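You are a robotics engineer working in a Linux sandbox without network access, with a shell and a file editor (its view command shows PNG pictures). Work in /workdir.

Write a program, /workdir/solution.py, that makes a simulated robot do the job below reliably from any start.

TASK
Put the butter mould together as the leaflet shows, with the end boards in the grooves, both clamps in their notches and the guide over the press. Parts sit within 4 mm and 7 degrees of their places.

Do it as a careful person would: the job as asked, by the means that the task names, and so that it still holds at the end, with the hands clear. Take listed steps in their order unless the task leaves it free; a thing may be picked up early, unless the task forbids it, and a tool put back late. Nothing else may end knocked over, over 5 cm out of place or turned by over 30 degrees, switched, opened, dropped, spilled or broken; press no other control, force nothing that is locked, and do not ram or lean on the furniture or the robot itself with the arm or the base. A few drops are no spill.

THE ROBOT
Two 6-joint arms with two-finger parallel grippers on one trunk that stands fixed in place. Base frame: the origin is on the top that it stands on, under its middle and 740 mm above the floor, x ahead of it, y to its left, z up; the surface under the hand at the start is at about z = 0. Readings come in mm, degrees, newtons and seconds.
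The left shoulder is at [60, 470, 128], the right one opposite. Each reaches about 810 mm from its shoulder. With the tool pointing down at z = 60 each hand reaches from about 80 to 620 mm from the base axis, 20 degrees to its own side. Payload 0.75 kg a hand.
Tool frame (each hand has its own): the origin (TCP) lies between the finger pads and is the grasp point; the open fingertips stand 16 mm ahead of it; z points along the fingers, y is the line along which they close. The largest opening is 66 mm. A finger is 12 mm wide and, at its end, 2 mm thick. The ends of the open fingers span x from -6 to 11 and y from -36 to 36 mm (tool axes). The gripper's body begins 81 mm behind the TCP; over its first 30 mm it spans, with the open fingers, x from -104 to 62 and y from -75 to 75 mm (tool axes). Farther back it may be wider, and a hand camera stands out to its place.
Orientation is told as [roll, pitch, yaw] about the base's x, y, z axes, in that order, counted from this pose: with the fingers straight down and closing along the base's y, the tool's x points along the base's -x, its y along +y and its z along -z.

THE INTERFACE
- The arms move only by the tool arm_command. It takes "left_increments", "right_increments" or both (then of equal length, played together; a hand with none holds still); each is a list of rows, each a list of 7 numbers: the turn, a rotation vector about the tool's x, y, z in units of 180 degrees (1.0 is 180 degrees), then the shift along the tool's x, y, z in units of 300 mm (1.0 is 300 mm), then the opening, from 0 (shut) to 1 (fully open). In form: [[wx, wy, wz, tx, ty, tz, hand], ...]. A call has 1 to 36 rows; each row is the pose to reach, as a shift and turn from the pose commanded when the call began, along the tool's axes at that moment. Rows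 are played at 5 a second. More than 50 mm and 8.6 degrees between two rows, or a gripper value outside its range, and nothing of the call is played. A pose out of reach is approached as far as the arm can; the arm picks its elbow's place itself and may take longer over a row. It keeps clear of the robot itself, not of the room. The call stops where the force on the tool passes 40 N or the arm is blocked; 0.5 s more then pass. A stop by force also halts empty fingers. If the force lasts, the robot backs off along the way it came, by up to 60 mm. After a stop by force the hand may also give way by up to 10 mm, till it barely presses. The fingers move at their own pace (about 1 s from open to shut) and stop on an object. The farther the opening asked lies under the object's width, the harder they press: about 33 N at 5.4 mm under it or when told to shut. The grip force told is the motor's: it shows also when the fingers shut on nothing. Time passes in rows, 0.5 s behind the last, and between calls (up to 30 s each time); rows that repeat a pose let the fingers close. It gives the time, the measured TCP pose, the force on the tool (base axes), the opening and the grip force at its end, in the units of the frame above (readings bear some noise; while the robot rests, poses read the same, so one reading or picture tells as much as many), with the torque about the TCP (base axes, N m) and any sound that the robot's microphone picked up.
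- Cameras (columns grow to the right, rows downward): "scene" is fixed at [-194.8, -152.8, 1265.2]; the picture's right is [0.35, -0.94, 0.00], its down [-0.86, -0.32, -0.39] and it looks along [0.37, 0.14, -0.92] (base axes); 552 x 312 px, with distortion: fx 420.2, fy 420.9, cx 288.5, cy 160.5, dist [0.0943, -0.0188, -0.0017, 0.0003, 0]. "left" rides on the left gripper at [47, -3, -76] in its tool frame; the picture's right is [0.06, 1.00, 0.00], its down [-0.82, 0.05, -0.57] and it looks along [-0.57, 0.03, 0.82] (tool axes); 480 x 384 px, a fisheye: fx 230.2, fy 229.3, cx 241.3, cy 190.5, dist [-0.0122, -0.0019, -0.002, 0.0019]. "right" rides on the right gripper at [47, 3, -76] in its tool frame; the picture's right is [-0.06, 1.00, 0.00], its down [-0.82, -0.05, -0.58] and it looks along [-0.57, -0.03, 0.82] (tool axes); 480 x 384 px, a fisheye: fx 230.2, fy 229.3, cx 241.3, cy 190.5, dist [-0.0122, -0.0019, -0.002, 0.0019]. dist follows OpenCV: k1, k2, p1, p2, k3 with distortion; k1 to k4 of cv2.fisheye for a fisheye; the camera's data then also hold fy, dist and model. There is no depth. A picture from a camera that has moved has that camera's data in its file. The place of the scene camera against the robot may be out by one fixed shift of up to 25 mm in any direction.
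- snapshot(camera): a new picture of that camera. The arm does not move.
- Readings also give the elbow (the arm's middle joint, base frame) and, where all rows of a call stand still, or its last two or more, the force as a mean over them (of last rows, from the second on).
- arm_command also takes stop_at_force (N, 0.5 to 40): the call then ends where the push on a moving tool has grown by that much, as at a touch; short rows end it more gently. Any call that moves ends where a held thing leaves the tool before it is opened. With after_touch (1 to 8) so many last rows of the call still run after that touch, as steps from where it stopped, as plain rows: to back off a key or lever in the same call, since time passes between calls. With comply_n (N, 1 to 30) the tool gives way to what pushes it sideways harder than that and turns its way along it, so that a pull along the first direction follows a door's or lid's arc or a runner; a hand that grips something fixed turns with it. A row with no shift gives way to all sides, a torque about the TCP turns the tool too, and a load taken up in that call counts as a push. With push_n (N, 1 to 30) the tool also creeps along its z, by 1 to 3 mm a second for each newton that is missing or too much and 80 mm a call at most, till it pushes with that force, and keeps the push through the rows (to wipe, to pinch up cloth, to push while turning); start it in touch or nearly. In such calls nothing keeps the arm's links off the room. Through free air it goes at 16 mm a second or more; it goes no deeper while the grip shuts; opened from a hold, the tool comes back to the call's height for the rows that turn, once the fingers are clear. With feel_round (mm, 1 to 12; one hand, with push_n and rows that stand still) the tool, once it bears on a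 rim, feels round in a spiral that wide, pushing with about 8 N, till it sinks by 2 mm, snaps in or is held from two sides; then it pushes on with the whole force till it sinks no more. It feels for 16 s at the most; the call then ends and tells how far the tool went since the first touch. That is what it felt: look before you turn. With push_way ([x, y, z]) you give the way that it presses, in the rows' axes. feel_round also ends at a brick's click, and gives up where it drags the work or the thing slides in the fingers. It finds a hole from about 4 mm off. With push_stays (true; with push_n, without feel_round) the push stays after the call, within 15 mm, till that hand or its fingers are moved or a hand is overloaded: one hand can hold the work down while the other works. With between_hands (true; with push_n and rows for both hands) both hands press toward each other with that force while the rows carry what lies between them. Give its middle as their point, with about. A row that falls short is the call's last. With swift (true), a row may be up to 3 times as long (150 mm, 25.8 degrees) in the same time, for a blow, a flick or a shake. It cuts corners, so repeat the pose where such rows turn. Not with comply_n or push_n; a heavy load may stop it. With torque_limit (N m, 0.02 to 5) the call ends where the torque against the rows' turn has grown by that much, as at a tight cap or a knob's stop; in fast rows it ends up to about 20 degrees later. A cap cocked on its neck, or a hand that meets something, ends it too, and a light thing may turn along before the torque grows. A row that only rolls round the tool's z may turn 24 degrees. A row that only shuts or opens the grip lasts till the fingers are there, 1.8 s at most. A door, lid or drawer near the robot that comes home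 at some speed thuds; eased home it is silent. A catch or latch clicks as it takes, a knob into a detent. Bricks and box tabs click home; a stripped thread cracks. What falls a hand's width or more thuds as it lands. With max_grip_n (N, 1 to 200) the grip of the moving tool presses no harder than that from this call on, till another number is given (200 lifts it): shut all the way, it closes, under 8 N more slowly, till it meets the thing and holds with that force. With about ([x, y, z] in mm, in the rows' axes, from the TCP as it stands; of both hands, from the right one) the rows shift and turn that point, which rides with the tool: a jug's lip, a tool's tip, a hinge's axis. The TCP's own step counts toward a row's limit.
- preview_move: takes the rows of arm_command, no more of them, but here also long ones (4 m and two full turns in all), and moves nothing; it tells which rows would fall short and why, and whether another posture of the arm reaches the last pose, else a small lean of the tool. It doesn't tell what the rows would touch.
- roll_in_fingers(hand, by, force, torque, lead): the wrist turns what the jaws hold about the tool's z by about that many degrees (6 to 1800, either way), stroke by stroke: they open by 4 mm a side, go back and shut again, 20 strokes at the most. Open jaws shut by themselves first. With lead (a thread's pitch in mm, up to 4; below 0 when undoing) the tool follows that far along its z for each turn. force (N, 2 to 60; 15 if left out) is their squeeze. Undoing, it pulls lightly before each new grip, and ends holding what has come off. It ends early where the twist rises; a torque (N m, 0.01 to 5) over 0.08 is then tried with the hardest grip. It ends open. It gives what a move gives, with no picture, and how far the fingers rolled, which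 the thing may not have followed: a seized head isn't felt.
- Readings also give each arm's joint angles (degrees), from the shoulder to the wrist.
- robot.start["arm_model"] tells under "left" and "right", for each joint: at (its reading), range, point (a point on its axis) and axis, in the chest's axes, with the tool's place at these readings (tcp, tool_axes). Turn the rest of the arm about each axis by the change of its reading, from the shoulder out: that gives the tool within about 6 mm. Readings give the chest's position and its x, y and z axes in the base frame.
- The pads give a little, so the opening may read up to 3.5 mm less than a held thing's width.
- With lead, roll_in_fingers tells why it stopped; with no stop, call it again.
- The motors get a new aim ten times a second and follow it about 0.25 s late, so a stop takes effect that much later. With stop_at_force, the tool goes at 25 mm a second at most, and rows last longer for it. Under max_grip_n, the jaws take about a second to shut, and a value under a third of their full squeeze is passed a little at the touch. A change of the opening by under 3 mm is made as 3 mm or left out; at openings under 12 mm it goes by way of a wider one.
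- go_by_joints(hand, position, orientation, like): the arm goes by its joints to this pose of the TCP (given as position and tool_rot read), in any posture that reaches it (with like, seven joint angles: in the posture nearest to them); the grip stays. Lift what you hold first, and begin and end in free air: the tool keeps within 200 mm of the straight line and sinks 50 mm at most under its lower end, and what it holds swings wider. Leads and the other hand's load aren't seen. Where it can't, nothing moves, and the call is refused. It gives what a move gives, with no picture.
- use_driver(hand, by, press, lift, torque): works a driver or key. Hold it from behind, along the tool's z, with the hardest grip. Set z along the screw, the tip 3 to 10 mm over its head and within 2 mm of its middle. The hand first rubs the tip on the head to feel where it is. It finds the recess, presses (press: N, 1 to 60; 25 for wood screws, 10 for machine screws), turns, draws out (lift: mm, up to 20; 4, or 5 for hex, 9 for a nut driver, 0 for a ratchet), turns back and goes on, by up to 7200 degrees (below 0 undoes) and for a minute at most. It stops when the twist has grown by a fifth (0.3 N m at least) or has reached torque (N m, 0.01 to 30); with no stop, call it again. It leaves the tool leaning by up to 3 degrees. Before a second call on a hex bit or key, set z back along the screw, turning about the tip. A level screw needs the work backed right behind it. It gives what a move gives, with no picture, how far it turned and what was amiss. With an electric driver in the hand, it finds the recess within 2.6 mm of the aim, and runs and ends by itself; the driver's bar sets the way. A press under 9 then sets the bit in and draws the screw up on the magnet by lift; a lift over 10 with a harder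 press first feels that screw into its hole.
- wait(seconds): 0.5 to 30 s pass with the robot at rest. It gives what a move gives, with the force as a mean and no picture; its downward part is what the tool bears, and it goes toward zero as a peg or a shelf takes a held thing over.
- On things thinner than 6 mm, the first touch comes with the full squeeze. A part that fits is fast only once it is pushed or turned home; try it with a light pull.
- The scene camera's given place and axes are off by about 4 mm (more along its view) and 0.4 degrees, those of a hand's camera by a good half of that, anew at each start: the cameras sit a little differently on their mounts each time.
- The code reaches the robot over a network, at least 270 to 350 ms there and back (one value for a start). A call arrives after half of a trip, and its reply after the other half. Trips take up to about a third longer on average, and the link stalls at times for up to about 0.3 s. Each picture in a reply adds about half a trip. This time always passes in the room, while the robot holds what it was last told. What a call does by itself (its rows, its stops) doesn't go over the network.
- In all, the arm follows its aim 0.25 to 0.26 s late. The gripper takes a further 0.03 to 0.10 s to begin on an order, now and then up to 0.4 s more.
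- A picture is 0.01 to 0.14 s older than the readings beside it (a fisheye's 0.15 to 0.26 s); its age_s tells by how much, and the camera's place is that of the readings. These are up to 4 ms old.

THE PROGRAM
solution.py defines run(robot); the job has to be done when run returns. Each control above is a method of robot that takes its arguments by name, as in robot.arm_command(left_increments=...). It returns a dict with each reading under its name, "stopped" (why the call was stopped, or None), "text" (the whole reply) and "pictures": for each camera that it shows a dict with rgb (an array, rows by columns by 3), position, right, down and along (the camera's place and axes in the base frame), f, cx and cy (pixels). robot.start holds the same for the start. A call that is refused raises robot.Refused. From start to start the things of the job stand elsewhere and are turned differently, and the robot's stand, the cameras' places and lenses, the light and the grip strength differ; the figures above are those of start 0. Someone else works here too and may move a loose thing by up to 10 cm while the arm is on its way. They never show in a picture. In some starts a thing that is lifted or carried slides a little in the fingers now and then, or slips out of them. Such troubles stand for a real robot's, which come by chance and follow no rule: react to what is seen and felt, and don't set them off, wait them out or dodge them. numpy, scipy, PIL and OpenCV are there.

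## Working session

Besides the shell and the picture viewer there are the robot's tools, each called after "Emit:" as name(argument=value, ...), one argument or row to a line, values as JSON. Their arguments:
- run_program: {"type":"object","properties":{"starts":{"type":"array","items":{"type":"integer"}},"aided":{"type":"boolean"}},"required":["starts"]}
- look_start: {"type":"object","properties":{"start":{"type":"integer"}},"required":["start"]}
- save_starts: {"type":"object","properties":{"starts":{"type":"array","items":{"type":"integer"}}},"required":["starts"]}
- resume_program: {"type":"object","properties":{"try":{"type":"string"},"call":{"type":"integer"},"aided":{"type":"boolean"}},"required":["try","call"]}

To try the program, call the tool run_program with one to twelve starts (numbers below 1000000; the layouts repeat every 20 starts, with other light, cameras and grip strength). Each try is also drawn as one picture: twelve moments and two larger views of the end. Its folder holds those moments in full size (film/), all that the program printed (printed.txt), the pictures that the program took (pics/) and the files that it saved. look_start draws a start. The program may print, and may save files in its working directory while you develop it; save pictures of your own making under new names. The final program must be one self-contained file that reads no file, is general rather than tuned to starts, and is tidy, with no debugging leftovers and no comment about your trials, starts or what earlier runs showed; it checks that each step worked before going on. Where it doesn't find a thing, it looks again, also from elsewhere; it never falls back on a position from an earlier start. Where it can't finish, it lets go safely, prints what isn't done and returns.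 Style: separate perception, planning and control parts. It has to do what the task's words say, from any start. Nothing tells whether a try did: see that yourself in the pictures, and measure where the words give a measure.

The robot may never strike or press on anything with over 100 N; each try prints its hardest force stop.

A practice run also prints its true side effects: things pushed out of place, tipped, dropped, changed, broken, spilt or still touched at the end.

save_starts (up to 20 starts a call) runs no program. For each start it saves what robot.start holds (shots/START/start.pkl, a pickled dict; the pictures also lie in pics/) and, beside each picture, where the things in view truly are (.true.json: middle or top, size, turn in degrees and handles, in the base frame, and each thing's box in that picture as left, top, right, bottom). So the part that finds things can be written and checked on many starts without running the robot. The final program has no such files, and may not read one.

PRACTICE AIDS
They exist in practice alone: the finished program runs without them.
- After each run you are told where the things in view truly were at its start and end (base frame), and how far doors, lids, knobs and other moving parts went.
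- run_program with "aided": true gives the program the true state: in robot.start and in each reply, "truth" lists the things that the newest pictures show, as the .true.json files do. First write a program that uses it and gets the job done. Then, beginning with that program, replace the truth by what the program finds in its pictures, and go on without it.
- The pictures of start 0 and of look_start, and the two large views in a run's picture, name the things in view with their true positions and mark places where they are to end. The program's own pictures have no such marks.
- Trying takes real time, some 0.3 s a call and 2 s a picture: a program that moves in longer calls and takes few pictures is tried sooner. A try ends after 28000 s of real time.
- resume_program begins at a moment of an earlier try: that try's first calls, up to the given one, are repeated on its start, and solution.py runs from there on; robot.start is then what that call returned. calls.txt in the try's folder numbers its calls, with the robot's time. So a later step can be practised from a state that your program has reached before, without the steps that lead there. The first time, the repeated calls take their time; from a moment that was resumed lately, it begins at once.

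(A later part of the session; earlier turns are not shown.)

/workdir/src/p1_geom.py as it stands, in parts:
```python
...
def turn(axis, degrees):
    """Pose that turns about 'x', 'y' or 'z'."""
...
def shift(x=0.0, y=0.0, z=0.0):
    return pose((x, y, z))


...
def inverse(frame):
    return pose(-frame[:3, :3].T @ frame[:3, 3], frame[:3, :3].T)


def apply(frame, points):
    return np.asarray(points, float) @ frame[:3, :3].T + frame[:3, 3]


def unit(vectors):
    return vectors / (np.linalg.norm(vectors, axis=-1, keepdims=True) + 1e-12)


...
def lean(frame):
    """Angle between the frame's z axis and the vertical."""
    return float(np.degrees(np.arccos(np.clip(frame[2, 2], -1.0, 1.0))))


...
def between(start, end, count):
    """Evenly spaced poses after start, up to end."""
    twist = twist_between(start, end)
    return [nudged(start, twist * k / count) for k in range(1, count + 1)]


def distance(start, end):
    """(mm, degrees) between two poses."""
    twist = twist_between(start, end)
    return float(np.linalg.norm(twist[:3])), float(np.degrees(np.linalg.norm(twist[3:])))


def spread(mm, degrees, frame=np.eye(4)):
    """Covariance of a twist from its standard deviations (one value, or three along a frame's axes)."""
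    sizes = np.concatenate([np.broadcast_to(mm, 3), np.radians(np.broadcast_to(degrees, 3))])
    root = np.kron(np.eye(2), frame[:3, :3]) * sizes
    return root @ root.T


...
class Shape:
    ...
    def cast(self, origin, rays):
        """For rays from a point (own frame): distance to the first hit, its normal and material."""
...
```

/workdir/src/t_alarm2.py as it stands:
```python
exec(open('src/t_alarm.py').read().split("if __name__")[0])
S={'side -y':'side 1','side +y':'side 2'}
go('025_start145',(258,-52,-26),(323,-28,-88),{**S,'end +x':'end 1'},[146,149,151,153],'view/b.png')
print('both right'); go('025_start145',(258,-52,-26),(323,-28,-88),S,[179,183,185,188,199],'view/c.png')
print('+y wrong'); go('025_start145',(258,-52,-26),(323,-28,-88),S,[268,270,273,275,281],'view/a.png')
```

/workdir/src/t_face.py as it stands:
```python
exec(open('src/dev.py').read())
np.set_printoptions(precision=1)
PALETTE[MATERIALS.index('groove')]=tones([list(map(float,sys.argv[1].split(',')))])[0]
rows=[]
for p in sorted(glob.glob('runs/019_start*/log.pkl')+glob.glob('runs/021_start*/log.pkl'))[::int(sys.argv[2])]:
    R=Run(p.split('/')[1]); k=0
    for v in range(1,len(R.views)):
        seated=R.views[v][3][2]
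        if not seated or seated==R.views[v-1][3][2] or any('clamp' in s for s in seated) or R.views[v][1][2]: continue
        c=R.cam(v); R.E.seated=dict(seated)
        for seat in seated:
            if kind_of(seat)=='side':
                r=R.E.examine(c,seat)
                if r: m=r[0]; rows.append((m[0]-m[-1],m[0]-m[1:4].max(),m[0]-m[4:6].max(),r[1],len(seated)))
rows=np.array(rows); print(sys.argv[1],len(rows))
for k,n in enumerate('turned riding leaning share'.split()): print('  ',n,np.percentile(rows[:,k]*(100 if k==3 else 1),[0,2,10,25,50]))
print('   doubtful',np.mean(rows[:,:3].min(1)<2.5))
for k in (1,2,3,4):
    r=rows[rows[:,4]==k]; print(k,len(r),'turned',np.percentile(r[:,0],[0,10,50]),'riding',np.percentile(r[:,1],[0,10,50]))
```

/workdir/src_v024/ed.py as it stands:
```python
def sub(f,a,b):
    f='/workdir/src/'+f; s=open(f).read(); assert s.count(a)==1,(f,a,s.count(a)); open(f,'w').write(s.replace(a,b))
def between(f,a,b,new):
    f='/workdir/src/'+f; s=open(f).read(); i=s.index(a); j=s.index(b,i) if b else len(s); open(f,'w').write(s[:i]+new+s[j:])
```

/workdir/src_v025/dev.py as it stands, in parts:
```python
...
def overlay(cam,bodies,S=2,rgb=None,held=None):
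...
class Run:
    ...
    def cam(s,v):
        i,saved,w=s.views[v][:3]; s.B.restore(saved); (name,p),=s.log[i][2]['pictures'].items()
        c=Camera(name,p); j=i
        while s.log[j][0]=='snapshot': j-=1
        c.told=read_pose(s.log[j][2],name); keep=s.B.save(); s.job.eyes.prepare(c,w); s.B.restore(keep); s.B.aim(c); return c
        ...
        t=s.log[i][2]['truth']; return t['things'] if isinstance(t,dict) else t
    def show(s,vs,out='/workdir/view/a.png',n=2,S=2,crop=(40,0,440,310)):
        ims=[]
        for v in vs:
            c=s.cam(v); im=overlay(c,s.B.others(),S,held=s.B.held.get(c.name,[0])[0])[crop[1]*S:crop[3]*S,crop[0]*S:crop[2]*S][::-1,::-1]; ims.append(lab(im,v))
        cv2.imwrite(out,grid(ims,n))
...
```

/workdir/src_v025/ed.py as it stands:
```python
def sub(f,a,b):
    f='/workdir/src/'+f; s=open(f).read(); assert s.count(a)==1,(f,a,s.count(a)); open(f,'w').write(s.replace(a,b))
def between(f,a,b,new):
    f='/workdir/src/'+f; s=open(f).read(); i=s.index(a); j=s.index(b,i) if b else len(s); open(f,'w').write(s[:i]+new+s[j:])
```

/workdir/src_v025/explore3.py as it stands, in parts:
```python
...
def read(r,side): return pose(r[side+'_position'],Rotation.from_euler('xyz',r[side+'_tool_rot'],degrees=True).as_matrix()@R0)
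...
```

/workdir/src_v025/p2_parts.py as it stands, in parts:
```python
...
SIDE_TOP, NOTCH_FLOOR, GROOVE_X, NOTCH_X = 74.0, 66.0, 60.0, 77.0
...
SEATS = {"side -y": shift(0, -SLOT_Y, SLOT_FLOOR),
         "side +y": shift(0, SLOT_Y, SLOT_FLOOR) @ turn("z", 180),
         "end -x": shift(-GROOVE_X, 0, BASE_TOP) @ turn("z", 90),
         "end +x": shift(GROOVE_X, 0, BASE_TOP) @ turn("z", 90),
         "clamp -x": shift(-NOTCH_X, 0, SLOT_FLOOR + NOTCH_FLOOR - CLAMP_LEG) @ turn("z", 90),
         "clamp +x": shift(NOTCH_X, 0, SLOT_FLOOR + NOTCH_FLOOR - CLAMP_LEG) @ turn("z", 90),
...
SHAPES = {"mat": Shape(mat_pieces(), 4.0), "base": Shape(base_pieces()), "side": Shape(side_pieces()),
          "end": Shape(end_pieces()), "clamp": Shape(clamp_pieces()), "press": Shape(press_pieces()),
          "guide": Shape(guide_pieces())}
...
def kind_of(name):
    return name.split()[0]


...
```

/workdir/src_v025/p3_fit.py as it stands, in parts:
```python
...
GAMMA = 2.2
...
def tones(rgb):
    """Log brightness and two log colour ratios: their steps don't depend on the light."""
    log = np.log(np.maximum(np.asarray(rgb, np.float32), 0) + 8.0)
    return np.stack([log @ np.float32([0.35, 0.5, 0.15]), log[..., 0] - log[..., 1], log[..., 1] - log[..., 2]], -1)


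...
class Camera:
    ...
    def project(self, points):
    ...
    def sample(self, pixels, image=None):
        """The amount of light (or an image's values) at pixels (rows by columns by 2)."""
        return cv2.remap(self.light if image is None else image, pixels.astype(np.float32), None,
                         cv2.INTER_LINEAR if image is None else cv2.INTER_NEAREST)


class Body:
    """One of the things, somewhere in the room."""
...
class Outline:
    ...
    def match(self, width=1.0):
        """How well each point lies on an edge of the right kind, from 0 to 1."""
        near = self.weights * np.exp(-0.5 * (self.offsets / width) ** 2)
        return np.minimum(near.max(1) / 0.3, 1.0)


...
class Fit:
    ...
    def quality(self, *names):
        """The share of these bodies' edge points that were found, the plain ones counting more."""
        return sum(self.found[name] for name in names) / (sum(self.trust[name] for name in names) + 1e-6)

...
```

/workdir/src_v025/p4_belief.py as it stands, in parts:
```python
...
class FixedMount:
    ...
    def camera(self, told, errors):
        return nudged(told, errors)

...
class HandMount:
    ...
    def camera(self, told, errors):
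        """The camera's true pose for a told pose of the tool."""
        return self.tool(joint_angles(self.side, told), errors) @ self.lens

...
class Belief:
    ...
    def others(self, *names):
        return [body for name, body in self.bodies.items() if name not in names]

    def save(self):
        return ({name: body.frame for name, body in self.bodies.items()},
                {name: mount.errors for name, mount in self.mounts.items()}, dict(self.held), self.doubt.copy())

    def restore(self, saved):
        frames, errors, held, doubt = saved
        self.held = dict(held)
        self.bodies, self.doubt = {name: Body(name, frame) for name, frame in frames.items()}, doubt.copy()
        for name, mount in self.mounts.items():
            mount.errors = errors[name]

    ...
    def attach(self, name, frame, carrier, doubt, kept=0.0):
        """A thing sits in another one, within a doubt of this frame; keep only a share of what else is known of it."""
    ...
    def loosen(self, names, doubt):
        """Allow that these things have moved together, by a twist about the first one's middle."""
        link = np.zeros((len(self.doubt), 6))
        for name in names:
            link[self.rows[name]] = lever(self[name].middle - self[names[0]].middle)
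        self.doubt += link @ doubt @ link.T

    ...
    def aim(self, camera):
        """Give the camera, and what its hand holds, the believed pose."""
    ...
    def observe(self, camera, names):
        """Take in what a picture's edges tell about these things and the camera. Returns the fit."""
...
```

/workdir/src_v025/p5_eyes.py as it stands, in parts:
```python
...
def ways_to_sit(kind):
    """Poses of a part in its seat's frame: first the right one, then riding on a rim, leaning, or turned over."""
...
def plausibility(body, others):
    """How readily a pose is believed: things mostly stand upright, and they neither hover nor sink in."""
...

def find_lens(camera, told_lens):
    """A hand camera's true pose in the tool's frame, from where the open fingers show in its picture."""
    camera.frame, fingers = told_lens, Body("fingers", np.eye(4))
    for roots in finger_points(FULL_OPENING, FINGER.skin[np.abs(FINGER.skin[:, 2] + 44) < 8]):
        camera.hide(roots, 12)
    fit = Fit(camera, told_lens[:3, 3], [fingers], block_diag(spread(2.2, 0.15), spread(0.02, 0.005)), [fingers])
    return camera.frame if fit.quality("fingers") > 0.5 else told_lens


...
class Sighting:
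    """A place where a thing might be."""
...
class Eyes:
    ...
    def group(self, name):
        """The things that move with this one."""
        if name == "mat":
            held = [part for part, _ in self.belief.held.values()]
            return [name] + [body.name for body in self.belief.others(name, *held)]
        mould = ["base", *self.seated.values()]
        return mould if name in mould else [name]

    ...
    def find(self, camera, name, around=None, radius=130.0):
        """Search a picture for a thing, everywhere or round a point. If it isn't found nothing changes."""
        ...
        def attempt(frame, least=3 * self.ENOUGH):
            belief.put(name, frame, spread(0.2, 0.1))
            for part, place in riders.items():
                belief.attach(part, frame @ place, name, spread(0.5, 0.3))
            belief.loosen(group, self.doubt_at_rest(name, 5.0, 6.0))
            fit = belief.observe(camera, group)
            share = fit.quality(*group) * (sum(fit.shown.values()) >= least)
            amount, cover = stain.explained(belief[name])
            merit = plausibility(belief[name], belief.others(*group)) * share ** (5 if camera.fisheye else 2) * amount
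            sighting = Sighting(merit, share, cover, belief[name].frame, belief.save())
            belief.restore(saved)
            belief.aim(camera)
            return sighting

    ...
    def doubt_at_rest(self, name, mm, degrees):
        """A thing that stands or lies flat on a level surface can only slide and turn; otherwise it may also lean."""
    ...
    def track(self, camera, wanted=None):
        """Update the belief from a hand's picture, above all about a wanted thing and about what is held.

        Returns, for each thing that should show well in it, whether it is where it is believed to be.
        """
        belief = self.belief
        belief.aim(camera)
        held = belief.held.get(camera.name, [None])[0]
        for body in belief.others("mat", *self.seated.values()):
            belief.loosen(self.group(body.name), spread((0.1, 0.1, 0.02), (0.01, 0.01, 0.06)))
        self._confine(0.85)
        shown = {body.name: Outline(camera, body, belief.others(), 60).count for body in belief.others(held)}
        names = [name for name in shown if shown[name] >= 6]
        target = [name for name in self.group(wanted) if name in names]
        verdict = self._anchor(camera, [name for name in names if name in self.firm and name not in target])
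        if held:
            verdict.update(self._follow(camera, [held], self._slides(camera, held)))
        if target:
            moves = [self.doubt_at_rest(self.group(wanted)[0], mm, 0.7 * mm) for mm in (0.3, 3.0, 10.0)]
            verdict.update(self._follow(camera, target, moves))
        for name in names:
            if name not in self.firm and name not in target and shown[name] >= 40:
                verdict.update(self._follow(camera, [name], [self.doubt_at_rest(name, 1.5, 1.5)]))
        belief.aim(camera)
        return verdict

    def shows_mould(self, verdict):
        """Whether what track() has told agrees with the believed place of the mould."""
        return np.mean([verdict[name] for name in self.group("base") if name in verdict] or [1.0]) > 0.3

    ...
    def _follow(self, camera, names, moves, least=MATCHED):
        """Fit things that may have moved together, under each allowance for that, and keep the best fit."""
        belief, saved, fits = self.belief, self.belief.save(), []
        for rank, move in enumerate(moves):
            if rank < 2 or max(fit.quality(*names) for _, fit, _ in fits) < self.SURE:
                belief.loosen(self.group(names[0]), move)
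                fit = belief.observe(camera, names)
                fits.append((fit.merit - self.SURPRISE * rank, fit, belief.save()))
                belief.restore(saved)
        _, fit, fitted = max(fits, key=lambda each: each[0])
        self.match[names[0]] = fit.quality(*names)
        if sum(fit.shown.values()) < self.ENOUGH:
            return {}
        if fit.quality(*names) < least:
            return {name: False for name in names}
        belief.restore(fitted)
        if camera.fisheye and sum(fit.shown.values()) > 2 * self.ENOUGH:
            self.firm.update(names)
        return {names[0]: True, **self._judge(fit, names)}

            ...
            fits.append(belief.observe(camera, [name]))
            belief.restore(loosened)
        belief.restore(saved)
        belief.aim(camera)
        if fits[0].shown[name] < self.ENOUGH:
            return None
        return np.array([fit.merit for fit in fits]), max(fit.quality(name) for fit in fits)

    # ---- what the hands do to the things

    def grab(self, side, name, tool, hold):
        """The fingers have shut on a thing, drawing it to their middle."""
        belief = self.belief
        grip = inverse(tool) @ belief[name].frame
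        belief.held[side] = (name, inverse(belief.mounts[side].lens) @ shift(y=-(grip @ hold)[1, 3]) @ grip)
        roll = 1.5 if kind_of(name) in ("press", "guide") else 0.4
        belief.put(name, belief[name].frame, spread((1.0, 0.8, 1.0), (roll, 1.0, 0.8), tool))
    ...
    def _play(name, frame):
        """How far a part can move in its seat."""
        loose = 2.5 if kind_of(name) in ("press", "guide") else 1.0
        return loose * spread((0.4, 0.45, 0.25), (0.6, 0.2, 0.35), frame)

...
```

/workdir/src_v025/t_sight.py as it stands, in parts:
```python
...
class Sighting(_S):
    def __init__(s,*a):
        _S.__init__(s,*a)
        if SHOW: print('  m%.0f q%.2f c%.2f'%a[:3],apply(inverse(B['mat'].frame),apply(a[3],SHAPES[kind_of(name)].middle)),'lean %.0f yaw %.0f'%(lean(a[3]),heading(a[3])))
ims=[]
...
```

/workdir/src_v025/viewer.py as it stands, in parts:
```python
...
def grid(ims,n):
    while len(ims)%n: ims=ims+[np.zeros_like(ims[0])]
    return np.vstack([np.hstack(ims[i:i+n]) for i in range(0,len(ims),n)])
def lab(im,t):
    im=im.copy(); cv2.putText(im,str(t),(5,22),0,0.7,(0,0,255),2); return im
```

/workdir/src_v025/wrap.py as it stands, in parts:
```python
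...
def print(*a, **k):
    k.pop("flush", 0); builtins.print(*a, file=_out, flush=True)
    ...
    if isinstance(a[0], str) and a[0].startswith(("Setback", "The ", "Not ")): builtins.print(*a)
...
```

```bash
cd /workdir && export OMP_NUM_THREADS=1 && python3 - <<'E'
exec(open('src/ed.py').read())
sub('p5_eyes.py','''def find_lens(camera, told_lens):''','''def grooves_show(camera, body, others):
    """1 if a side's grooves show dark where its pose puts them, -1 if they don't; 0 if there are none in sight."""
    eye = camera.frame[:3, 3]
    if body.kind != "side" or unit(eye - body.middle) @ body.frame[:3, 1] < 0.2:
        return 0.0
    across = np.array([(-15, 7, 0)] + [(x, 2.5, 0) for x in (-4, -2, 0, 2, 4)])     # on the face, then in a groove
    points = apply(body.frame, [(across + (GROOVE_X, 0, z)) * (end, 1, 1) for end in (-1, 1) for z in range(14, 72, 4)])
    pixels, ranges = camera.project(points), np.linalg.norm(points - eye, axis=2)
    depth = cast([body, *others], eye, unit(points - eye).reshape(-1, 3))[0].reshape(ranges.shape)
    seen = (depth > ranges - 0.6) & (camera.sample(pixels, camera.usable) > 0)
    light = tones(255 * camera.sample(pixels) ** (1 / GAMMA))[..., 0]
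    darker = (light[:, 0] - np.where(seen, light, np.inf)[:, 1:].min(1))[seen[:, 0] & (seen.sum(1) > 3)]
    return float(np.clip(np.median(darker) / 0.35 - 1, -1, 1)) if len(darker) >= 4 else 0.0


def find_lens(camera, told_lens):''')
sub('p5_eyes.py','''            merit = plausibility(belief[name], belief.others(*group)) * share ** (5 if camera.fisheye else 2) * amount
''','''            merit = plausibility(belief[name], belief.others(*group)) * share ** (5 if camera.fisheye else 2) * amount
            merit *= 1 + 0.4 * grooves_show(camera, belief[name], others)
''')
sub('p5_eyes.py','''            verdict.update(self._follow(camera, target, moves))
''','''            verdict.update(self._follow(camera, target, moves))
            if len(target) > 1 and target[0] == "base" and verdict.get("base") is False:     # a part may sit wrongly
                verdict.update(self._follow(camera, ["base"], moves, self.SURE - 0.1))
''')
between('p5_eyes.py','''        belief, saved, fits = self.belief, self.belief.save(), []
        name, place = self.seated[seat]''','''    # ---- what the hands do''','''        belief, saved, fits, grooves = self.belief, self.belief.save(), [], []
        name, place = self.seated[seat], self.belief["base"].frame @ SEATS[seat]
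        belief.loosen(self.group("base"), self.doubt_at_rest("base", 0.5, 0.3))
        loosened = belief.save()
        for number, way in enumerate(ways_to_sit(kind_of(seat))):
            doubt = spread((1.2, 1.2, 0.8), (2.5, 0.8, 1.0), place) if number else 2 * self._play(name, place)
            belief.attach(name, place @ way, "base", doubt)
            fits.append(belief.observe(camera, [name]))
            grooves.append(grooves_show(camera, belief[name], belief.others(name)))
            belief.restore(loosened)
        belief.restore(saved)
        belief.aim(camera)
        if fits[0].shown[name] < self.ENOUGH:
            return None
        merits = np.array([fit.merit for fit in fits])
        merits[-1] += 4 * self.SURPRISE * (grooves[-1] - grooves[0])       # a side's last way is the wrong way round
        return merits, max(fit.quality(name) for fit in fits)

''')
E
sed -n '/def examine/,/def grab/p' src/p5_eyes.py; grep -n "def unit" -A4 src/p1_geom.py; grep -n "def apply" -A4 src/p1_geom.py
(timeout 560 python3 src/t_face.py 82,53,25 1 > view/f_new.txt 2>&1 &) ; python3 src/t_alarm2.py | grep -v "end +x" | sed 's/{.*}//; s/np.float64//' | grep -v "side -y"; sleep 110; cat view/f_new.txt
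```

```text
    def examine(self, camera, seat):
        """Try in a picture each way in which the part of a seat may sit.

        Returns the merit of each, and the best share of edges found; None if the part doesn't show.
        """
        belief, saved, fits, grooves = self.belief, self.belief.save(), [], []
        name, place = self.seated[seat], self.belief["base"].frame @ SEATS[seat]
        belief.loosen(self.group("base"), self.doubt_at_rest("base", 0.5, 0.3))
        loosened = belief.save()
        for number, way in enumerate(ways_to_sit(kind_of(seat))):
            doubt = spread((1.2, 1.2, 0.8), (2.5, 0.8, 1.0), place) if number else 2 * self._play(name, place)
            belief.attach(name, place @ way, "base", doubt)
            fits.append(belief.observe(camera, [name]))
            grooves.append(grooves_show(camera, belief[name], belief.others(name)))
            belief.restore(loosened)
        belief.restore(saved)
        belief.aim(camera)
        if fits[0].shown[name] < self.ENOUGH:
            return None
        merits = np.array([fit.merit for fit in fits])
        merits[-1] += 4 * self.SURPRISE * (grooves[-1] - grooves[0])       # a side's last way is the wrong way round
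        return merits, max(fit.quality(name) for fit in fits)

    # ---- what the hands do to the things

    def grab(self, side, name, tool, hold):
36:def unit(vectors):
37-    return vectors / (np.linalg.norm(vectors, axis=-1, keepdims=True) + 1e-12)
38-
39-
40-def wrap(degrees, period=360.0):
32:def apply(frame, points):
33-    return np.asarray(points, float) @ frame[:3, :3].T + frame[:3, 3]
34-
35-
36-def unit(vectors):
025_start145 146  q0.89 [258.1 -50.5  11.2  -0.3  -0.1 -26. ]
     side +y (array([ -1.8, -26.2,  -5.8,  -8.6, -24.2, -38. ,  -8.7]), (0.82))
025_start145 149  q0.90 [258.3 -50.6  11.2  -0.3  -0.1 -26. ]
     side +y (array([  9.9, -27.2,   1.9,  -5.9, -38.4, -43.3,   0.4]), (0.93))
025_start145 151  q0.89 [258.1 -50.5  11.1  -0.3  -0.1 -26. ]
     side +y (array([  4.3, -15.7,  -5.8,  -9.6, -22. , -37.1,  -4.5]), (0.81))
025_start145 153  q0.91 [258.1 -50.7  11.2  -0.4  -0.1 -26. ]
     side +y (array([  9.3, -19.7,  -5.7,  -2.1, -26.6, -38.6,  10.5]), (0.88))
both right
025_start145 179  q0.68 [258.5 -50.8  10.7  -0.4   0.  -26. ]
     side +y (array([  8.6, -22. ,   0.2,   1. , -33.2, -41. ,  -0.5]), (0.99))
025_start145 183  q0.58 [258.3 -50.7  10.7  -0.5   0.  -26.2]
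     side +y (array([ 10.4, -11.9,  -0.7,   2.6, -20.9, -31.3,   4.9]), (0.96))
025_start145 185  q0.64 [257.8 -50.9  10.7  -0.5   0.  -26.4]
     side +y (array([  4.3, -20.8,  -7.6, -12.2, -26.1, -30.7,  -7.5]), (0.81))
025_start145 188  q0.58 [258.1 -51.1  10.8  -0.6   0.  -26.3]
     side +y (array([  9.2,  -5.4,  -1.2,   4.6, -26.1, -26.9,   7.3]), (0.99))
025_start145 199  q0.58 [258.3 -51.1  10.7  -0.6   0.  -26.2]
     side +y (array([  8.5,  -7.3,  -0.2,   3.5, -26.9, -23. ,   7.1]), (1.0))
+y wrong
025_start145 268  q0.64 [257.6 -51.8  11.    0.    0.4 -26.1]
     side +y (array([ -1.5, -19.5,  -9.9,  -5.5, -23.9, -47. ,   9.3]), (0.86))
025_start145 270  q0.56 [257.7 -51.9  11.    0.    0.3 -26.1]
     side +y (array([ -9.2, -35.3, -16.8, -20.2, -25.5, -59.8,  21.1]), (0.95))
025_start145 273  q0.59 [257.2 -51.5  11.    0.    0.3 -26.2]
     side +y (array([ -6.3, -25.6, -15.1, -18.6, -24.7, -47.4,  20.3]), (0.86))
025_start145 275  q0.59 [257.4 -51.7  11.   -0.1   0.3 -26.2]
     side +y (array([-17.7, -25.7, -29. , -17.9, -23. , -41.5,  24.9]), (0.93))
025_start145 281  q0.69 [257.3 -51.7  11.   -0.1   0.3 -26.2]
     side +y (array([  3.5, -30.6,  -3.8,  -1.5, -19. , -30. ,   7.7]), (1.0))
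82,53,25 168
   turned [-2.4  1.2  4.2  6.3 10.1]
   riding [-6.6 -5.3  2.2  6.2  8.9]
   leaning [ 5.8 12.4 21.  26.5 30.6]
   share [51.4 69.6 78.9 85.1 90.2]
   doubtful 0.1488095238095238
1 24 turned [-0.4  5.8  9. ] riding [2.2 5.5 8.3]
2 48 turned [ 5.4  9.  11.2] riding [0.3 4.3 8.9]
3 48 turned [-2.4  3.1 12.2] riding [-6.6 -4.7  9.7]
4 48 turned [1.6 3.7 6.2] riding [-1.   2.4  9.4]
```

```bash
cd /workdir && export OMP_NUM_THREADS=1 && python3 - <<'E'
exec(open('src/ed.py').read())
sub('p5_eyes.py','''            if len(target) > 1 and target[0] == "base" and verdict.get("base") is False:     # a part may sit wrongly
''','''            if len(target) > 1 and "base" in target and not self.shows_mould(verdict):       # a part may sit wrongly
''')
E
grep -H "== find side.*True" runs/0{17,18,20,23,24}_start*/trace.txt | cut -c1-170 | head -40
cat > src/t_wrongbase.py <<'E'
exec(open('src/dev.py').read())
np.set_printoptions(precision=1)
rng=np.random.default_rng(0); n=bad=fb=0
for p in sorted(glob.glob('runs/021_start*/log.pkl')):
    R=Run(p.split('/')[1])
    vs=[v for v in range(len(R.views)) if 1<=len(R.views[v][3][2])<=2 and R.views[v][3][3]=='base']
    for v in rng.choice(vs,5):
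        c=R.cam(v); B,E=R.B,R.E; E.seated=dict(R.views[v][3][2]); E.firm=set(R.views[v][3][1]); true=B['base'].frame
        a=rng.uniform(0,6.3); d=rng.uniform(15,90); M=shift(d*np.cos(a),d*np.sin(a))@true@turn('z',rng.uniform(-20,20))@inverse(true)
        for k in E.group('base'): B[k].frame=M@B[k].frame
        calls=[]; f=E._follow
        def g(cam,names,*a):
            r=f(cam,names,*a); calls.append((names,r)); return r
        E._follow=g; ver=E.track(c,'base'); del E._follow
        err=distance(true,B['base'].frame); alone=[r for names,r in calls if names==['base']]
        n+=1; fb+=bool(alone)
        if 'base' in ver and E.shows_mould(ver) and err[0]>4: bad+=1; print(p[5:17],v,'moved %.0f'%d,'err',np.array(err),'alone',alone,flush=True)
print(n,'views, fallback used',fb,'wrongly confirmed',bad)
E
timeout 560 python3 src/t_wrongbase.py
```

```text
runs/017_start4/trace.txt:== find side 2 scene #74 True 4s q0.73 [-47.3 214.   48.8] lean 1 [ 1.7  1.  -0.1] 1.0/0
runs/017_start4/trace.txt:== find side 2 left #78 True 4s q0.74 [-47.2 213.3  48.8] lean 1 [ 1.8  0.3 -0. ] 0.5/0
runs/017_start62/trace.txt:== find side 1 scene #42 True 5s q0.80 [-65.3 110.9  40.2] lean 74 [-0.5 -0.1  2.7] 74.0/74
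runs/017_start67/trace.txt:== find side 2 scene #74 True 5s q0.90 [-45.2 161.5  20.9] lean 88 [  2.3   0.9 -15.4] 87.7/92
runs/017_start69/trace.txt:== find side 2 scene #69 True 3s q0.92 [-60.3 221.   57.9] lean 29 [-0.5 -2.6  7. ] 29.4/30
runs/017_start69/trace.txt:== find side 2 scene #87 True 4s q0.90 [-57.5 240.7  48.2] lean 2 [ 2.   0.6 -0.5] 2.0/0
runs/017_start69/trace.txt:== find side 2 left #92 True 4s q0.78 [-58.1 241.3  50.6] lean 1 [1.4 1.2 1.8] 1.2/0
runs/018_start41/trace.txt:== find side 1 scene #43 True 4s q0.94 [-67.3   4.4  42.6] lean 92 [0.2 0.1 0.6] 92.3/90
runs/018_start55/trace.txt:== find side 1 scene #40 True 3s q0.95 [-56.7 166.   50.1] lean 4 [0.4 2.1 1.2] 4.0/0
runs/018_start55/trace.txt:== find side 1 left #49 True 4s q0.91 [-56.9 164.8  48.6] lean 0 [ 0.1  0.8 -0.3] 0.2/0
runs/018_start55/trace.txt:== find side 2 left #76 True 2s q0.75 [-55.  241.3  48.1] lean 1 [-0.   1.3 -0.8] 1.5/0
runs/018_start55/trace.txt:== find side 2 left #78 True 4s q0.74 [-55.1 241.   50.2] lean 1 [-0.1  1.   1.3] 1.3/0
runs/018_start59/trace.txt:== find side 2 scene #71 True 7s q0.87 [-99.3 117.4  49.7] lean 10 [  5.7   4.3 -20. ] 10.2/14
runs/018_start59/trace.txt:== find side 2 left #76 True 4s q0.82 [-105.1  112.3   68.4] lean 15 [-0.  -0.9 -1.3] 14.8/14
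runs/018_start59/trace.txt:== find side 2 left #78 True 3s q0.88 [-104.6  112.1   67.9] lean 15 [ 0.4 -1.1 -1.9] 15.4/14
runs/018_start59/trace.txt:== find side 2 left #80 True 3s q0.88 [-104.7  112.8   68.8] lean 14 [ 0.3 -0.4 -1. ] 13.8/14
runs/018_start60/trace.txt:== find side 1 scene #41 True 2s q0.93 [-57.8 164.9  48.3] lean 0 [ 0.2  0.9 -0.4] 0.4/0
runs/018_start60/trace.txt:== find side 1 left #48 True 3s q0.92 [-56.9 164.2  48.6] lean 1 [ 1.1  0.2 -0.1] 1.2/0
runs/018_start60/trace.txt:== find side 1 left #50 True 6s q0.89 [-56.6 164.6  48.4] lean 0 [ 1.4  0.6 -0.3] 0.4/0
runs/018_start70/trace.txt:== find side 2 scene #84 True 5s q0.91 [-42.2 191.8  47.2] lean 6 [-0.5 -0.3 -4.7] 6.1/0
runs/018_start70/trace.txt:== find side 2 left #89 True 5s q0.93 [-41.5 192.1  48.5] lean 1 [ 0.2 -0.4 -0.2] 0.7/0
runs/018_start70/trace.txt:== find side 2 left #91 True 5s q0.91 [-42.1 194.3  49.6] lean 3 [-0.3  1.8  1.1] 2.6/0
runs/018_start71/trace.txt:== find side 1 scene #87 True 4s q0.91 [-61.5 107.3  48.1] lean 3 [-0.6  1.4 -0.6] 2.9/0
runs/018_start71/trace.txt:== find side 1 left #94 True 6s q0.85 [-61.7 104.9  49.2] lean 1 [-0.9 -1.   0.6] 1.0/0
runs/018_start71/trace.txt:== find side 1 left #96 True 5s q0.91 [-61.6 105.   48.5] lean 2 [-0.7 -1.  -0.2] 1.5/0
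runs/018_start71/trace.txt:== find side 1 left #98 True 6s q0.91 [-61.5 105.7  48.5] lean 0 [-0.7 -0.2 -0.2] 0.4/0
runs/018_start72/trace.txt:== find side 1 scene #45 True 5s q0.79 [-52.4 118.4  35.1] lean 75 [ 0.5  2.2 -4.1] 75.3/76
runs/018_start73/trace.txt:== find side 1 scene #41 True 4s q0.85 [-10.1 140.2  26.4] lean 89 [ 1.4  1.8 -1.7] 89.1/83
runs/018_start74/trace.txt:== find side 1 left #55 True 4s q0.83 [-163.2  144.3    8.1] lean 94 [-52.3 115.1 -64.2] 93.7/0
runs/018_start74/trace.txt:== find side 1 right #74 True 3s q0.66 [ 226.4 -300.5   38.2] lean 0 [ 337.4 -330.6  -34.8] 0.4/0
runs/018_start74/trace.txt:== find side 1 right #78 True 3s q0.67 [-100.1   74.1   74.5] lean 9 [10.7 44.1  1.6] 9.1/0
runs/018_start74/trace.txt:== find side 1 right #101 True 5s q0.70 [-106.2   44.5   68.1] lean 6 [ 4.7 14.4 -4.9] 5.7/0
runs/018_start74/trace.txt:== find side 1 left #104 True 3s q0.74 [-111.    30.4   73.4] lean 0 [-0.   0.3  0.5] 0.5/0
runs/018_start74/trace.txt:== find side 1 right #113 True 3s q0.89 [-111.4   30.2   73.9] lean 1 [-0.5  0.2  0.9] 0.9/0
runs/018_start74/trace.txt:== find side 1 right #115 True 3s q0.88 [-110.6   30.4   72.8] lean 2 [ 0.4  0.3 -0.2] 1.5/0
runs/018_start76/trace.txt:== find side 1 scene #41 True 3s q0.93 [-51.7  93.   48.8] lean 0 [ 0.6 -0.3  0. ] 0.1/0
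runs/018_start77/trace.txt:== find side 2 scene #54 True 5s q0.95 [-32.8 235.9  18.5] lean 87 [  0.5   3.7 -11.7] 87.3/90
runs/018_start78/trace.txt:== find side 2 scene #71 True 5s q0.84 [-36.4 200.8  48.8] lean 0 [ 1.3  0.2 -0. ] 0.3/0
runs/018_start78/trace.txt:== find side 2 right #490 True 4s q0.93 [-75.7 -92.   62.4] lean 1 [-0.5 -1.   0.4] 0.7/1
runs/018_start78/trace.txt:== find side 2 right #492 True 3s q0.93 [-75.1 -91.1  62.4] lean 1 [ 0.2 -0.2  0.4] 0.9/1
021_start136 24 moved 52 err [19.9  0.2] alone []
60 views, fallback used 47 wrongly confirmed 1
```

```bash
cd /workdir && export OMP_NUM_THREADS=1 && cat > src/t_facing.py <<'E'
exec(open('src/dev.py').read())
import re
np.set_printoptions(precision=1)
ims=[]
paths=sorted(glob.glob('runs/01[78]_start*/trace.txt')+glob.glob('runs/02[034]_start*/trace.txt'))
for p in paths[int(sys.argv[1])::2]:
    ev=re.findall(r'== find (side \d) scene #(\d+) True',open(p).read())
    if not ev: continue
    try: R=Run(p.split('/')[1])
    except Exception as e: print(p,e); continue
    for name,i in ev[:1]:
        i=int(i); vs=[v for v in range(len(R.views)) if R.views[v][0]>i and R.views[v][3][3]==name and not R.views[v][1][2] and name in R.views[v][1][0]]
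        if not vs: continue
        v=vs[0]; B,E=R.B,R.E; E.seated=dict(R.views[v][3][2]); c=R.cam(v); old=B[name].frame; g0=grooves_show(c,B[name],B.others(name))
        turned=Body(name,old@turn('z',180)); g1=grooves_show(c,turned,B.others(name))
        ok=E.find(c,name,B[name].middle,45.); new=B[name].frame
        print(p[5:17],v,name,'lean %.0f'%lean(old),'old show %.1f turned %.1f'%(g0,g1),'found',ok,'moved %.1f'%np.linalg.norm(apply(new,SHAPES['side'].middle)-apply(old,SHAPES['side'].middle)),'same facing',new[:3,1]@old[:3,1]>0,'new show %.1f'%grooves_show(c,B[name],B.others(name)),flush=True)
E
(timeout 500 python3 src/t_facing.py 0 > view/f0.txt 2>&1 &); timeout 500 python3 src/t_facing.py 1; sleep 20; cat view/f0.txt
```

```text
017_start67/ 18 side 2 lean 93 old show 0.0 turned -1.0 found True moved 0.1 same facing True new show 0.0
017_start69/ 16 side 2 lean 30 old show 0.0 turned 0.0 found True moved 1.7 same facing True new show 0.0
018_start55/ 10 side 1 lean 1 old show 0.0 turned 0.0 found True moved 0.6 same facing True new show 0.0
018_start60/ 10 side 1 lean 1 old show 0.0 turned 0.0 found True moved 0.3 same facing True new show 0.0
018_start71/ 24 side 1 lean 1 old show 0.0 turned 0.0 found True moved 0.9 same facing False new show 0.0
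018_start73/ 10 side 1 lean 83 old show 1.0 turned 0.0 found True moved 0.8 same facing True new show 1.0
018_start76/ 10 side 1 lean 0 old show 0.0 turned 0.0 found True moved 0.8 same facing True new show 0.0
018_start78/ 17 side 2 lean 0 old show 0.0 turned 0.0 found True moved 0.0 same facing True new show 0.0
020_start113 8 side 1 lean 78 old show 0.0 turned -1.0 found True moved 0.4 same facing True new show 0.0
020_start115 16 side 2 lean 91 old show 0.0 turned -1.0 found True moved 5.5 same facing True new show 0.0
020_start117 5 side 1 lean 1 old show 0.0 turned 0.0 found True moved 1.1 same facing True new show 0.0
020_start119 17 side 2 lean 74 old show 0.0 turned 1.0 found True moved 0.5 same facing False new show 1.0
020_start121 16 side 2 lean 1 old show 0.0 turned 0.0 found True moved 0.3 same facing True new show 0.0
020_start123 16 side 2 lean 95 old show 0.0 turned -1.0 found True moved 1.0 same facing True new show 0.0
017_start4/t 18 side 2 lean 1 old show 0.0 turned 0.0 found True moved 0.1 same facing True new show 0.0
017_start62/ 10 side 1 lean 74 old show 0.0 turned -1.0 found True moved 0.2 same facing True new show 0.0
018_start41/ 10 side 1 lean 90 old show 0.0 turned -1.0 found True moved 0.0 same facing True new show 0.0
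018_start59/ 17 side 2 lean 15 old show 0.0 turned 0.0 found True moved 0.1 same facing True new show 0.0
018_start70/ 22 side 2 lean 0 old show 0.0 turned 0.0 found True moved 0.8 same facing True new show 0.0
018_start72/ 10 side 1 lean 76 old show 0.0 turned -1.0 found True moved 0.0 same facing True new show 0.0
018_start77/ 16 side 2 lean 91 old show 0.0 turned -1.0 found True moved 0.5 same facing True new show 0.0
020_start112 16 side 2 lean 89 old show 1.0 turned 0.0 found True moved 0.1 same facing True new show 1.0
020_start114 16 side 2 lean 91 old show 0.0 turned -1.0 found True moved 0.0 same facing True new show 0.0
020_start116 8 side 1 lean 12 old show 0.0 turned -1.0 found True moved 0.0 same facing True new show 0.0
020_start120 8 side 1 lean 10 old show 0.0 turned -1.0 found True moved 8.6 same facing True new show 0.0
024_start136 19 side 2 lean 3 old show 0.0 turned 0.0 found False moved 0.0 same facing True new show 0.0
```

```bash
cd /workdir && export OMP_NUM_THREADS=1 && python3 - <<'E'
exec(open('src/ed.py').read())
sub('p5_eyes.py','''            merit *= 1 + 0.4 * grooves_show(camera, belief[name], others)
''','''            if kind == "side":                     # its grooves tell which way it faces; failing that, its past
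                unturned = name in saved[0] and saved[0][name][:3, 1] @ belief[name].frame[:3, 1] > 0.7
                merit *= 1 + 0.4 * grooves_show(camera, belief[name], others) + 0.2 * unturned
''')
E
(timeout 500 python3 src/t_facing.py 0 > view/f0.txt 2>&1 &); timeout 500 python3 src/t_facing.py 1 | cut -c1-130; sleep 20; cut -c1-130 view/f0.txt | grep -v "found True.*same facing True"; ./build.sh final; awk 'length>120{print FILENAME": "FNR}' solution.py; diff runs/025_start145/solution.py solution.py; md5sum solution.py; cp -r src src_v026
```

```text
017_start67/ 18 side 2 lean 93 old show 0.0 turned -1.0 found True moved 0.1 same facing True new show 0.0
017_start69/ 16 side 2 lean 30 old show 0.0 turned 0.0 found True moved 1.7 same facing True new show 0.0
018_start55/ 10 side 1 lean 1 old show 0.0 turned 0.0 found True moved 0.6 same facing True new show 0.0
018_start60/ 10 side 1 lean 1 old show 0.0 turned 0.0 found True moved 0.3 same facing True new show 0.0
018_start71/ 24 side 1 lean 1 old show 0.0 turned 0.0 found True moved 0.9 same facing False new show 0.0
018_start73/ 10 side 1 lean 83 old show 1.0 turned 0.0 found True moved 0.8 same facing True new show 1.0
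018_start76/ 10 side 1 lean 0 old show 0.0 turned 0.0 found True moved 0.8 same facing True new show 0.0
018_start78/ 17 side 2 lean 0 old show 0.0 turned 0.0 found True moved 0.0 same facing True new show 0.0
020_start113 8 side 1 lean 78 old show 0.0 turned -1.0 found True moved 0.4 same facing True new show 0.0
020_start115 16 side 2 lean 91 old show 0.0 turned -1.0 found True moved 5.5 same facing True new show 0.0
020_start117 5 side 1 lean 1 old show 0.0 turned 0.0 found True moved 1.1 same facing True new show 0.0
020_start119 17 side 2 lean 74 old show 0.0 turned 1.0 found True moved 0.0 same facing True new show 0.0
020_start121 16 side 2 lean 1 old show 0.0 turned 0.0 found True moved 0.3 same facing True new show 0.0
020_start123 16 side 2 lean 95 old show 0.0 turned -1.0 found True moved 1.0 same facing True new show 0.0
024_start136 19 side 2 lean 3 old show 0.0 turned 0.0 found False moved 0.0 same facing True new show 0.0
2744 solution.py
121c121
<            "groove": (95, 45, 16), "slot": (125, 88, 45), "print": (160, 104, 42),
---
>            "groove": (82, 53, 25), "slot": (125, 88, 45), "print": (160, 104, 42),
1078a1079,1093
> def grooves_show(camera, body, others):
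>     """1 if a side's grooves show dark where its pose puts them, -1 if they don't; 0 if there are none in sight."""
>     eye = camera.frame[:3, 3]
>     if body.kind != "side" or unit(eye - body.middle) @ body.frame[:3, 1] < 0.2:
>         return 0.0
>     across = np.array([(-15, 7, 0)] + [(x, 2.5, 0) for x in (-4, -2, 0, 2, 4)])     # on the face, then in a groove
>     points = apply(body.frame, [(across + (GROOVE_X, 0, z)) * (end, 1, 1) for end in (-1, 1) for z in range(14, 72, 4)])
>     pixels, ranges = camera.project(points), np.linalg.norm(points - eye, axis=2)
>     depth = cast([body, *others], eye, unit(points - eye).reshape(-1, 3))[0].reshape(ranges.shape)
>     seen = (depth > ranges - 0.6) & (camera.sample(pixels, camera.usable) > 0)
>     light = tones(255 * camera.sample(pixels) ** (1 / GAMMA))[..., 0]
>     darker = (light[:, 0] - np.where(seen, light, np.inf)[:, 1:].min(1))[seen[:, 0] & (seen.sum(1) > 3)]
>     return float(np.clip(np.median(darker) / 0.35 - 1, -1, 1)) if len(darker) >= 4 else 0.0
> 
> 
1217a1233,1235
>             if kind == "side":                     # its grooves tell which way it faces; failing that, its past
>                 unturned = name in saved[0] and saved[0][name][:3, 1] @ belief[name].frame[:3, 1] > 0.7
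>                 merit *= 1 + 0.4 * grooves_show(camera, belief[name], others) + 0.2 * unturned
1351a1370,1371
>             if len(target) > 1 and "base" in target and not self.shows_mould(verdict):       # a part may sit wrongly
>                 verdict.update(self._follow(camera, ["base"], moves, self.SURE - 0.1))
1423c1443
<         belief, saved, fits = self.belief, self.belief.save(), []
---
>         belief, saved, fits, grooves = self.belief, self.belief.save(), [], []
1430a1451
>             grooves.append(grooves_show(camera, belief[name], belief.others(name)))
1436c1457,1459
<         return np.array([fit.merit for fit in fits]), max(fit.quality(name) for fit in fits)
---
>         merits = np.array([fit.merit for fit in fits])
>         merits[-1] += 4 * self.SURPRISE * (grooves[-1] - grooves[0])       # a side's last way is the wrong way round
>         return merits, max(fit.quality(name) for fit in fits)
27df8a0c09ef7e2fc6bc7e825f5539a0  solution.py
```

```bash
cd /workdir && export OMP_NUM_THREADS=1 && sed -i 's/merit \*= 1 + 0.4 \* grooves_show/merit *= 1 + 0.8 * grooves_show/' src/p5_eyes.py && cat > /tmp/t.py <<'E'
exec(open('src/dev.py').read())
ims=[]
for run,v,name in (('020_start119',17,'side 2'),('018_start71',24,'side 1')):
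    R=Run(run); B,E=R.B,R.E; E.seated=dict(R.views[v][3][2]); c=R.cam(v); old=B[name].frame
    ims.append(lab(overlay(c,[B[name]],2)[:600,80:880],run+' old'))
    E.find(c,name,B[name].middle,45.); B.aim(c); print(run,B[name].frame[:3,1]@old[:3,1],E.match[name])
    ims.append(lab(overlay(c,[B[name]],2)[:600,80:880],'new'))
cv2.imwrite('view/a.png',grid(ims,2))
E
python3 /tmp/t.py
```

```text
020_start119 -0.9999972446636138 0.8377291585240998
018_start71 -0.999692552848499 0.8458505974102992
```

View /workdir/view/a.png

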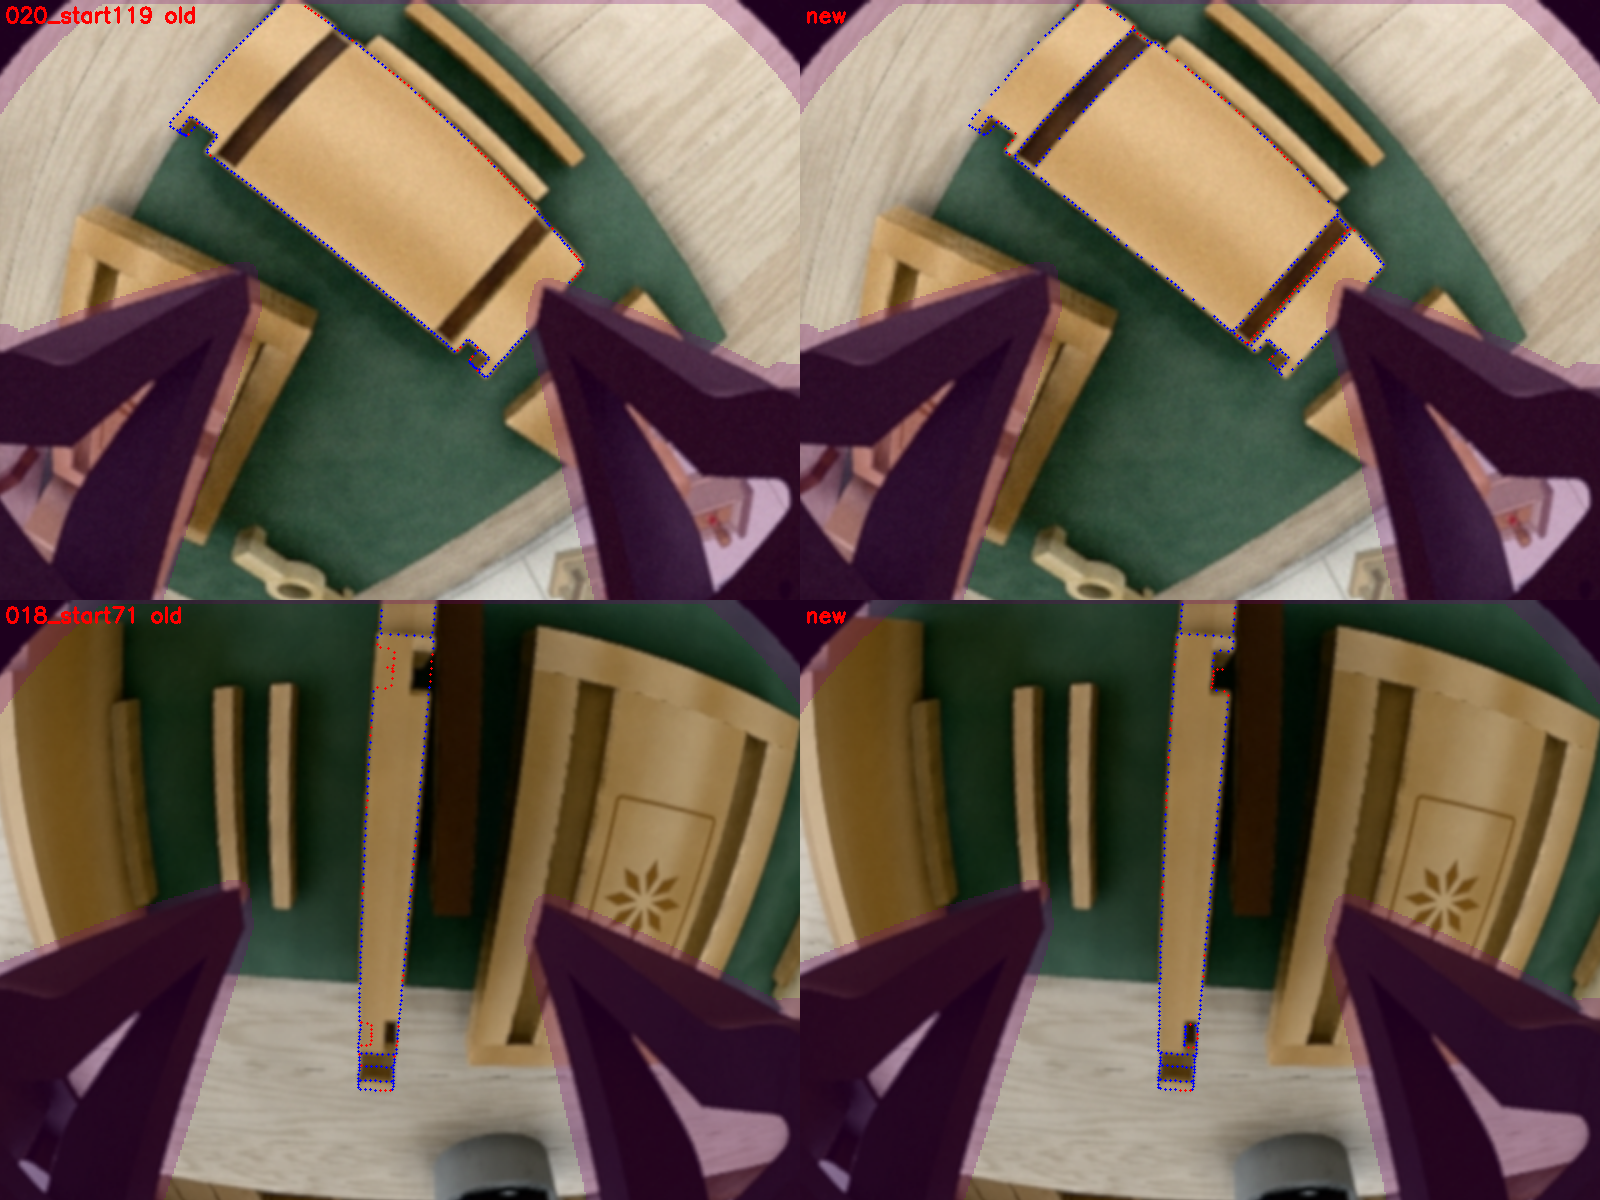

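```bash
cd /workdir && export OMP_NUM_THREADS=1 && python3 - <<'E'
exec(open('src/ed.py').read())
between('p5_eyes.py','''            if kind == "side":                     # its grooves tell''','''            sighting = Sighting(merit, share, cover, belief[name].frame, belief.save())
            belief.restore(saved)
            belief.aim(camera)
            return sighting

        frames = [way for frame''','''            merit *= 1 + 0.7 * grooves_show(camera, belief[name], others)
''')
E
sed -n '/    def find(self/,/def find_on_mould/p' src/p5_eyes.py
(timeout 500 python3 src/t_facing.py 0 > view/f0.txt 2>&1 &); timeout 500 python3 src/t_facing.py 1 | grep -v "found True.*same facing True"; sleep 20; grep -v "found True.*same facing True" view/f0.txt; ./build.sh final; awk 'length>120{print FILENAME": "FNR}' solution.py; python3 -c "import solution; print('imports', solution.run)"; md5sum solution.py; rm -rf src_v026 __pycache__; cp -r src src_v026
```

```text
    def find(self, camera, name, around=None, radius=130.0):
        """Search a picture for a thing, everywhere or round a point. If it isn't found nothing changes."""
        belief, kind, group = self.belief, kind_of(name), self.group(name)
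        belief.aim(camera)
        saved, others = belief.save(), belief.others(*group)
        riders = {part: inverse(belief[name].frame) @ belief[part].frame for part in group[1:]}
        area = WORK_AREA if around is None else np.clip(around[:2] + [[-radius], [radius]], *WORK_AREA)
        stain = Stain(camera, others, kind)

        def attempt(frame, least=3 * self.ENOUGH):
            belief.put(name, frame, spread(0.2, 0.1))
            for part, place in riders.items():
                belief.attach(part, frame @ place, name, spread(0.5, 0.3))
            belief.loosen(group, self.doubt_at_rest(name, 5.0, 6.0))
            fit = belief.observe(camera, group)
            share = fit.quality(*group) * (sum(fit.shown.values()) >= least)
            amount, cover = stain.explained(belief[name])
            merit = plausibility(belief[name], belief.others(*group)) * share ** (5 if camera.fisheye else 2) * amount
            merit *= 1 + 0.7 * grooves_show(camera, belief[name], others)
            sighting = Sighting(merit, share, cover, belief[name].frame, belief.save())
            belief.restore(saved)
            belief.aim(camera)
            return sighting

        frames = [way for frame in likely_places(stain, kind, area) for way in ways_to_rest(others, kind, frame)]
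        sightings = [attempt(frame) for frame in (*frames, *self.free_seats(kind).values())]
        if name in belief.bodies:
            sightings.append(attempt(belief[name].frame, self.ENOUGH))
        sightings += [attempt(each.frame) for each in best_of(sightings, 3) if each.share < 0.9]
        sightings = [each for each in sightings if each.share > self.MATCHED and each.share * each.cover > self.FOUND]
        for middle in (middle for other, middle in self.mistaken if other == name and not camera.fisheye):
            sightings = [each for each in sightings if math.dist(apply(each.frame, SHAPES[kind].middle), middle) > 25]
        if sightings:
            self._adopt(name, best_of(sightings, 1)[0], saved)
        return bool(sightings)

    def find_on_mould(self, camera, name):
018_start71/ 24 side 1 lean 1 old show 0.0 turned 0.0 found True moved 0.9 same facing False new show 0.0
020_start119 17 side 2 lean 74 old show 0.0 turned 1.0 found True moved 0.5 same facing False new show 1.0
024_start136 19 side 2 lean 3 old show 0.0 turned 0.0 found False moved 0.0 same facing True new show 0.0
2742 solution.py
imports <function run at 0x7fdc24635c60>
046385193db32ea314cabb83f2ac0752  solution.py
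```

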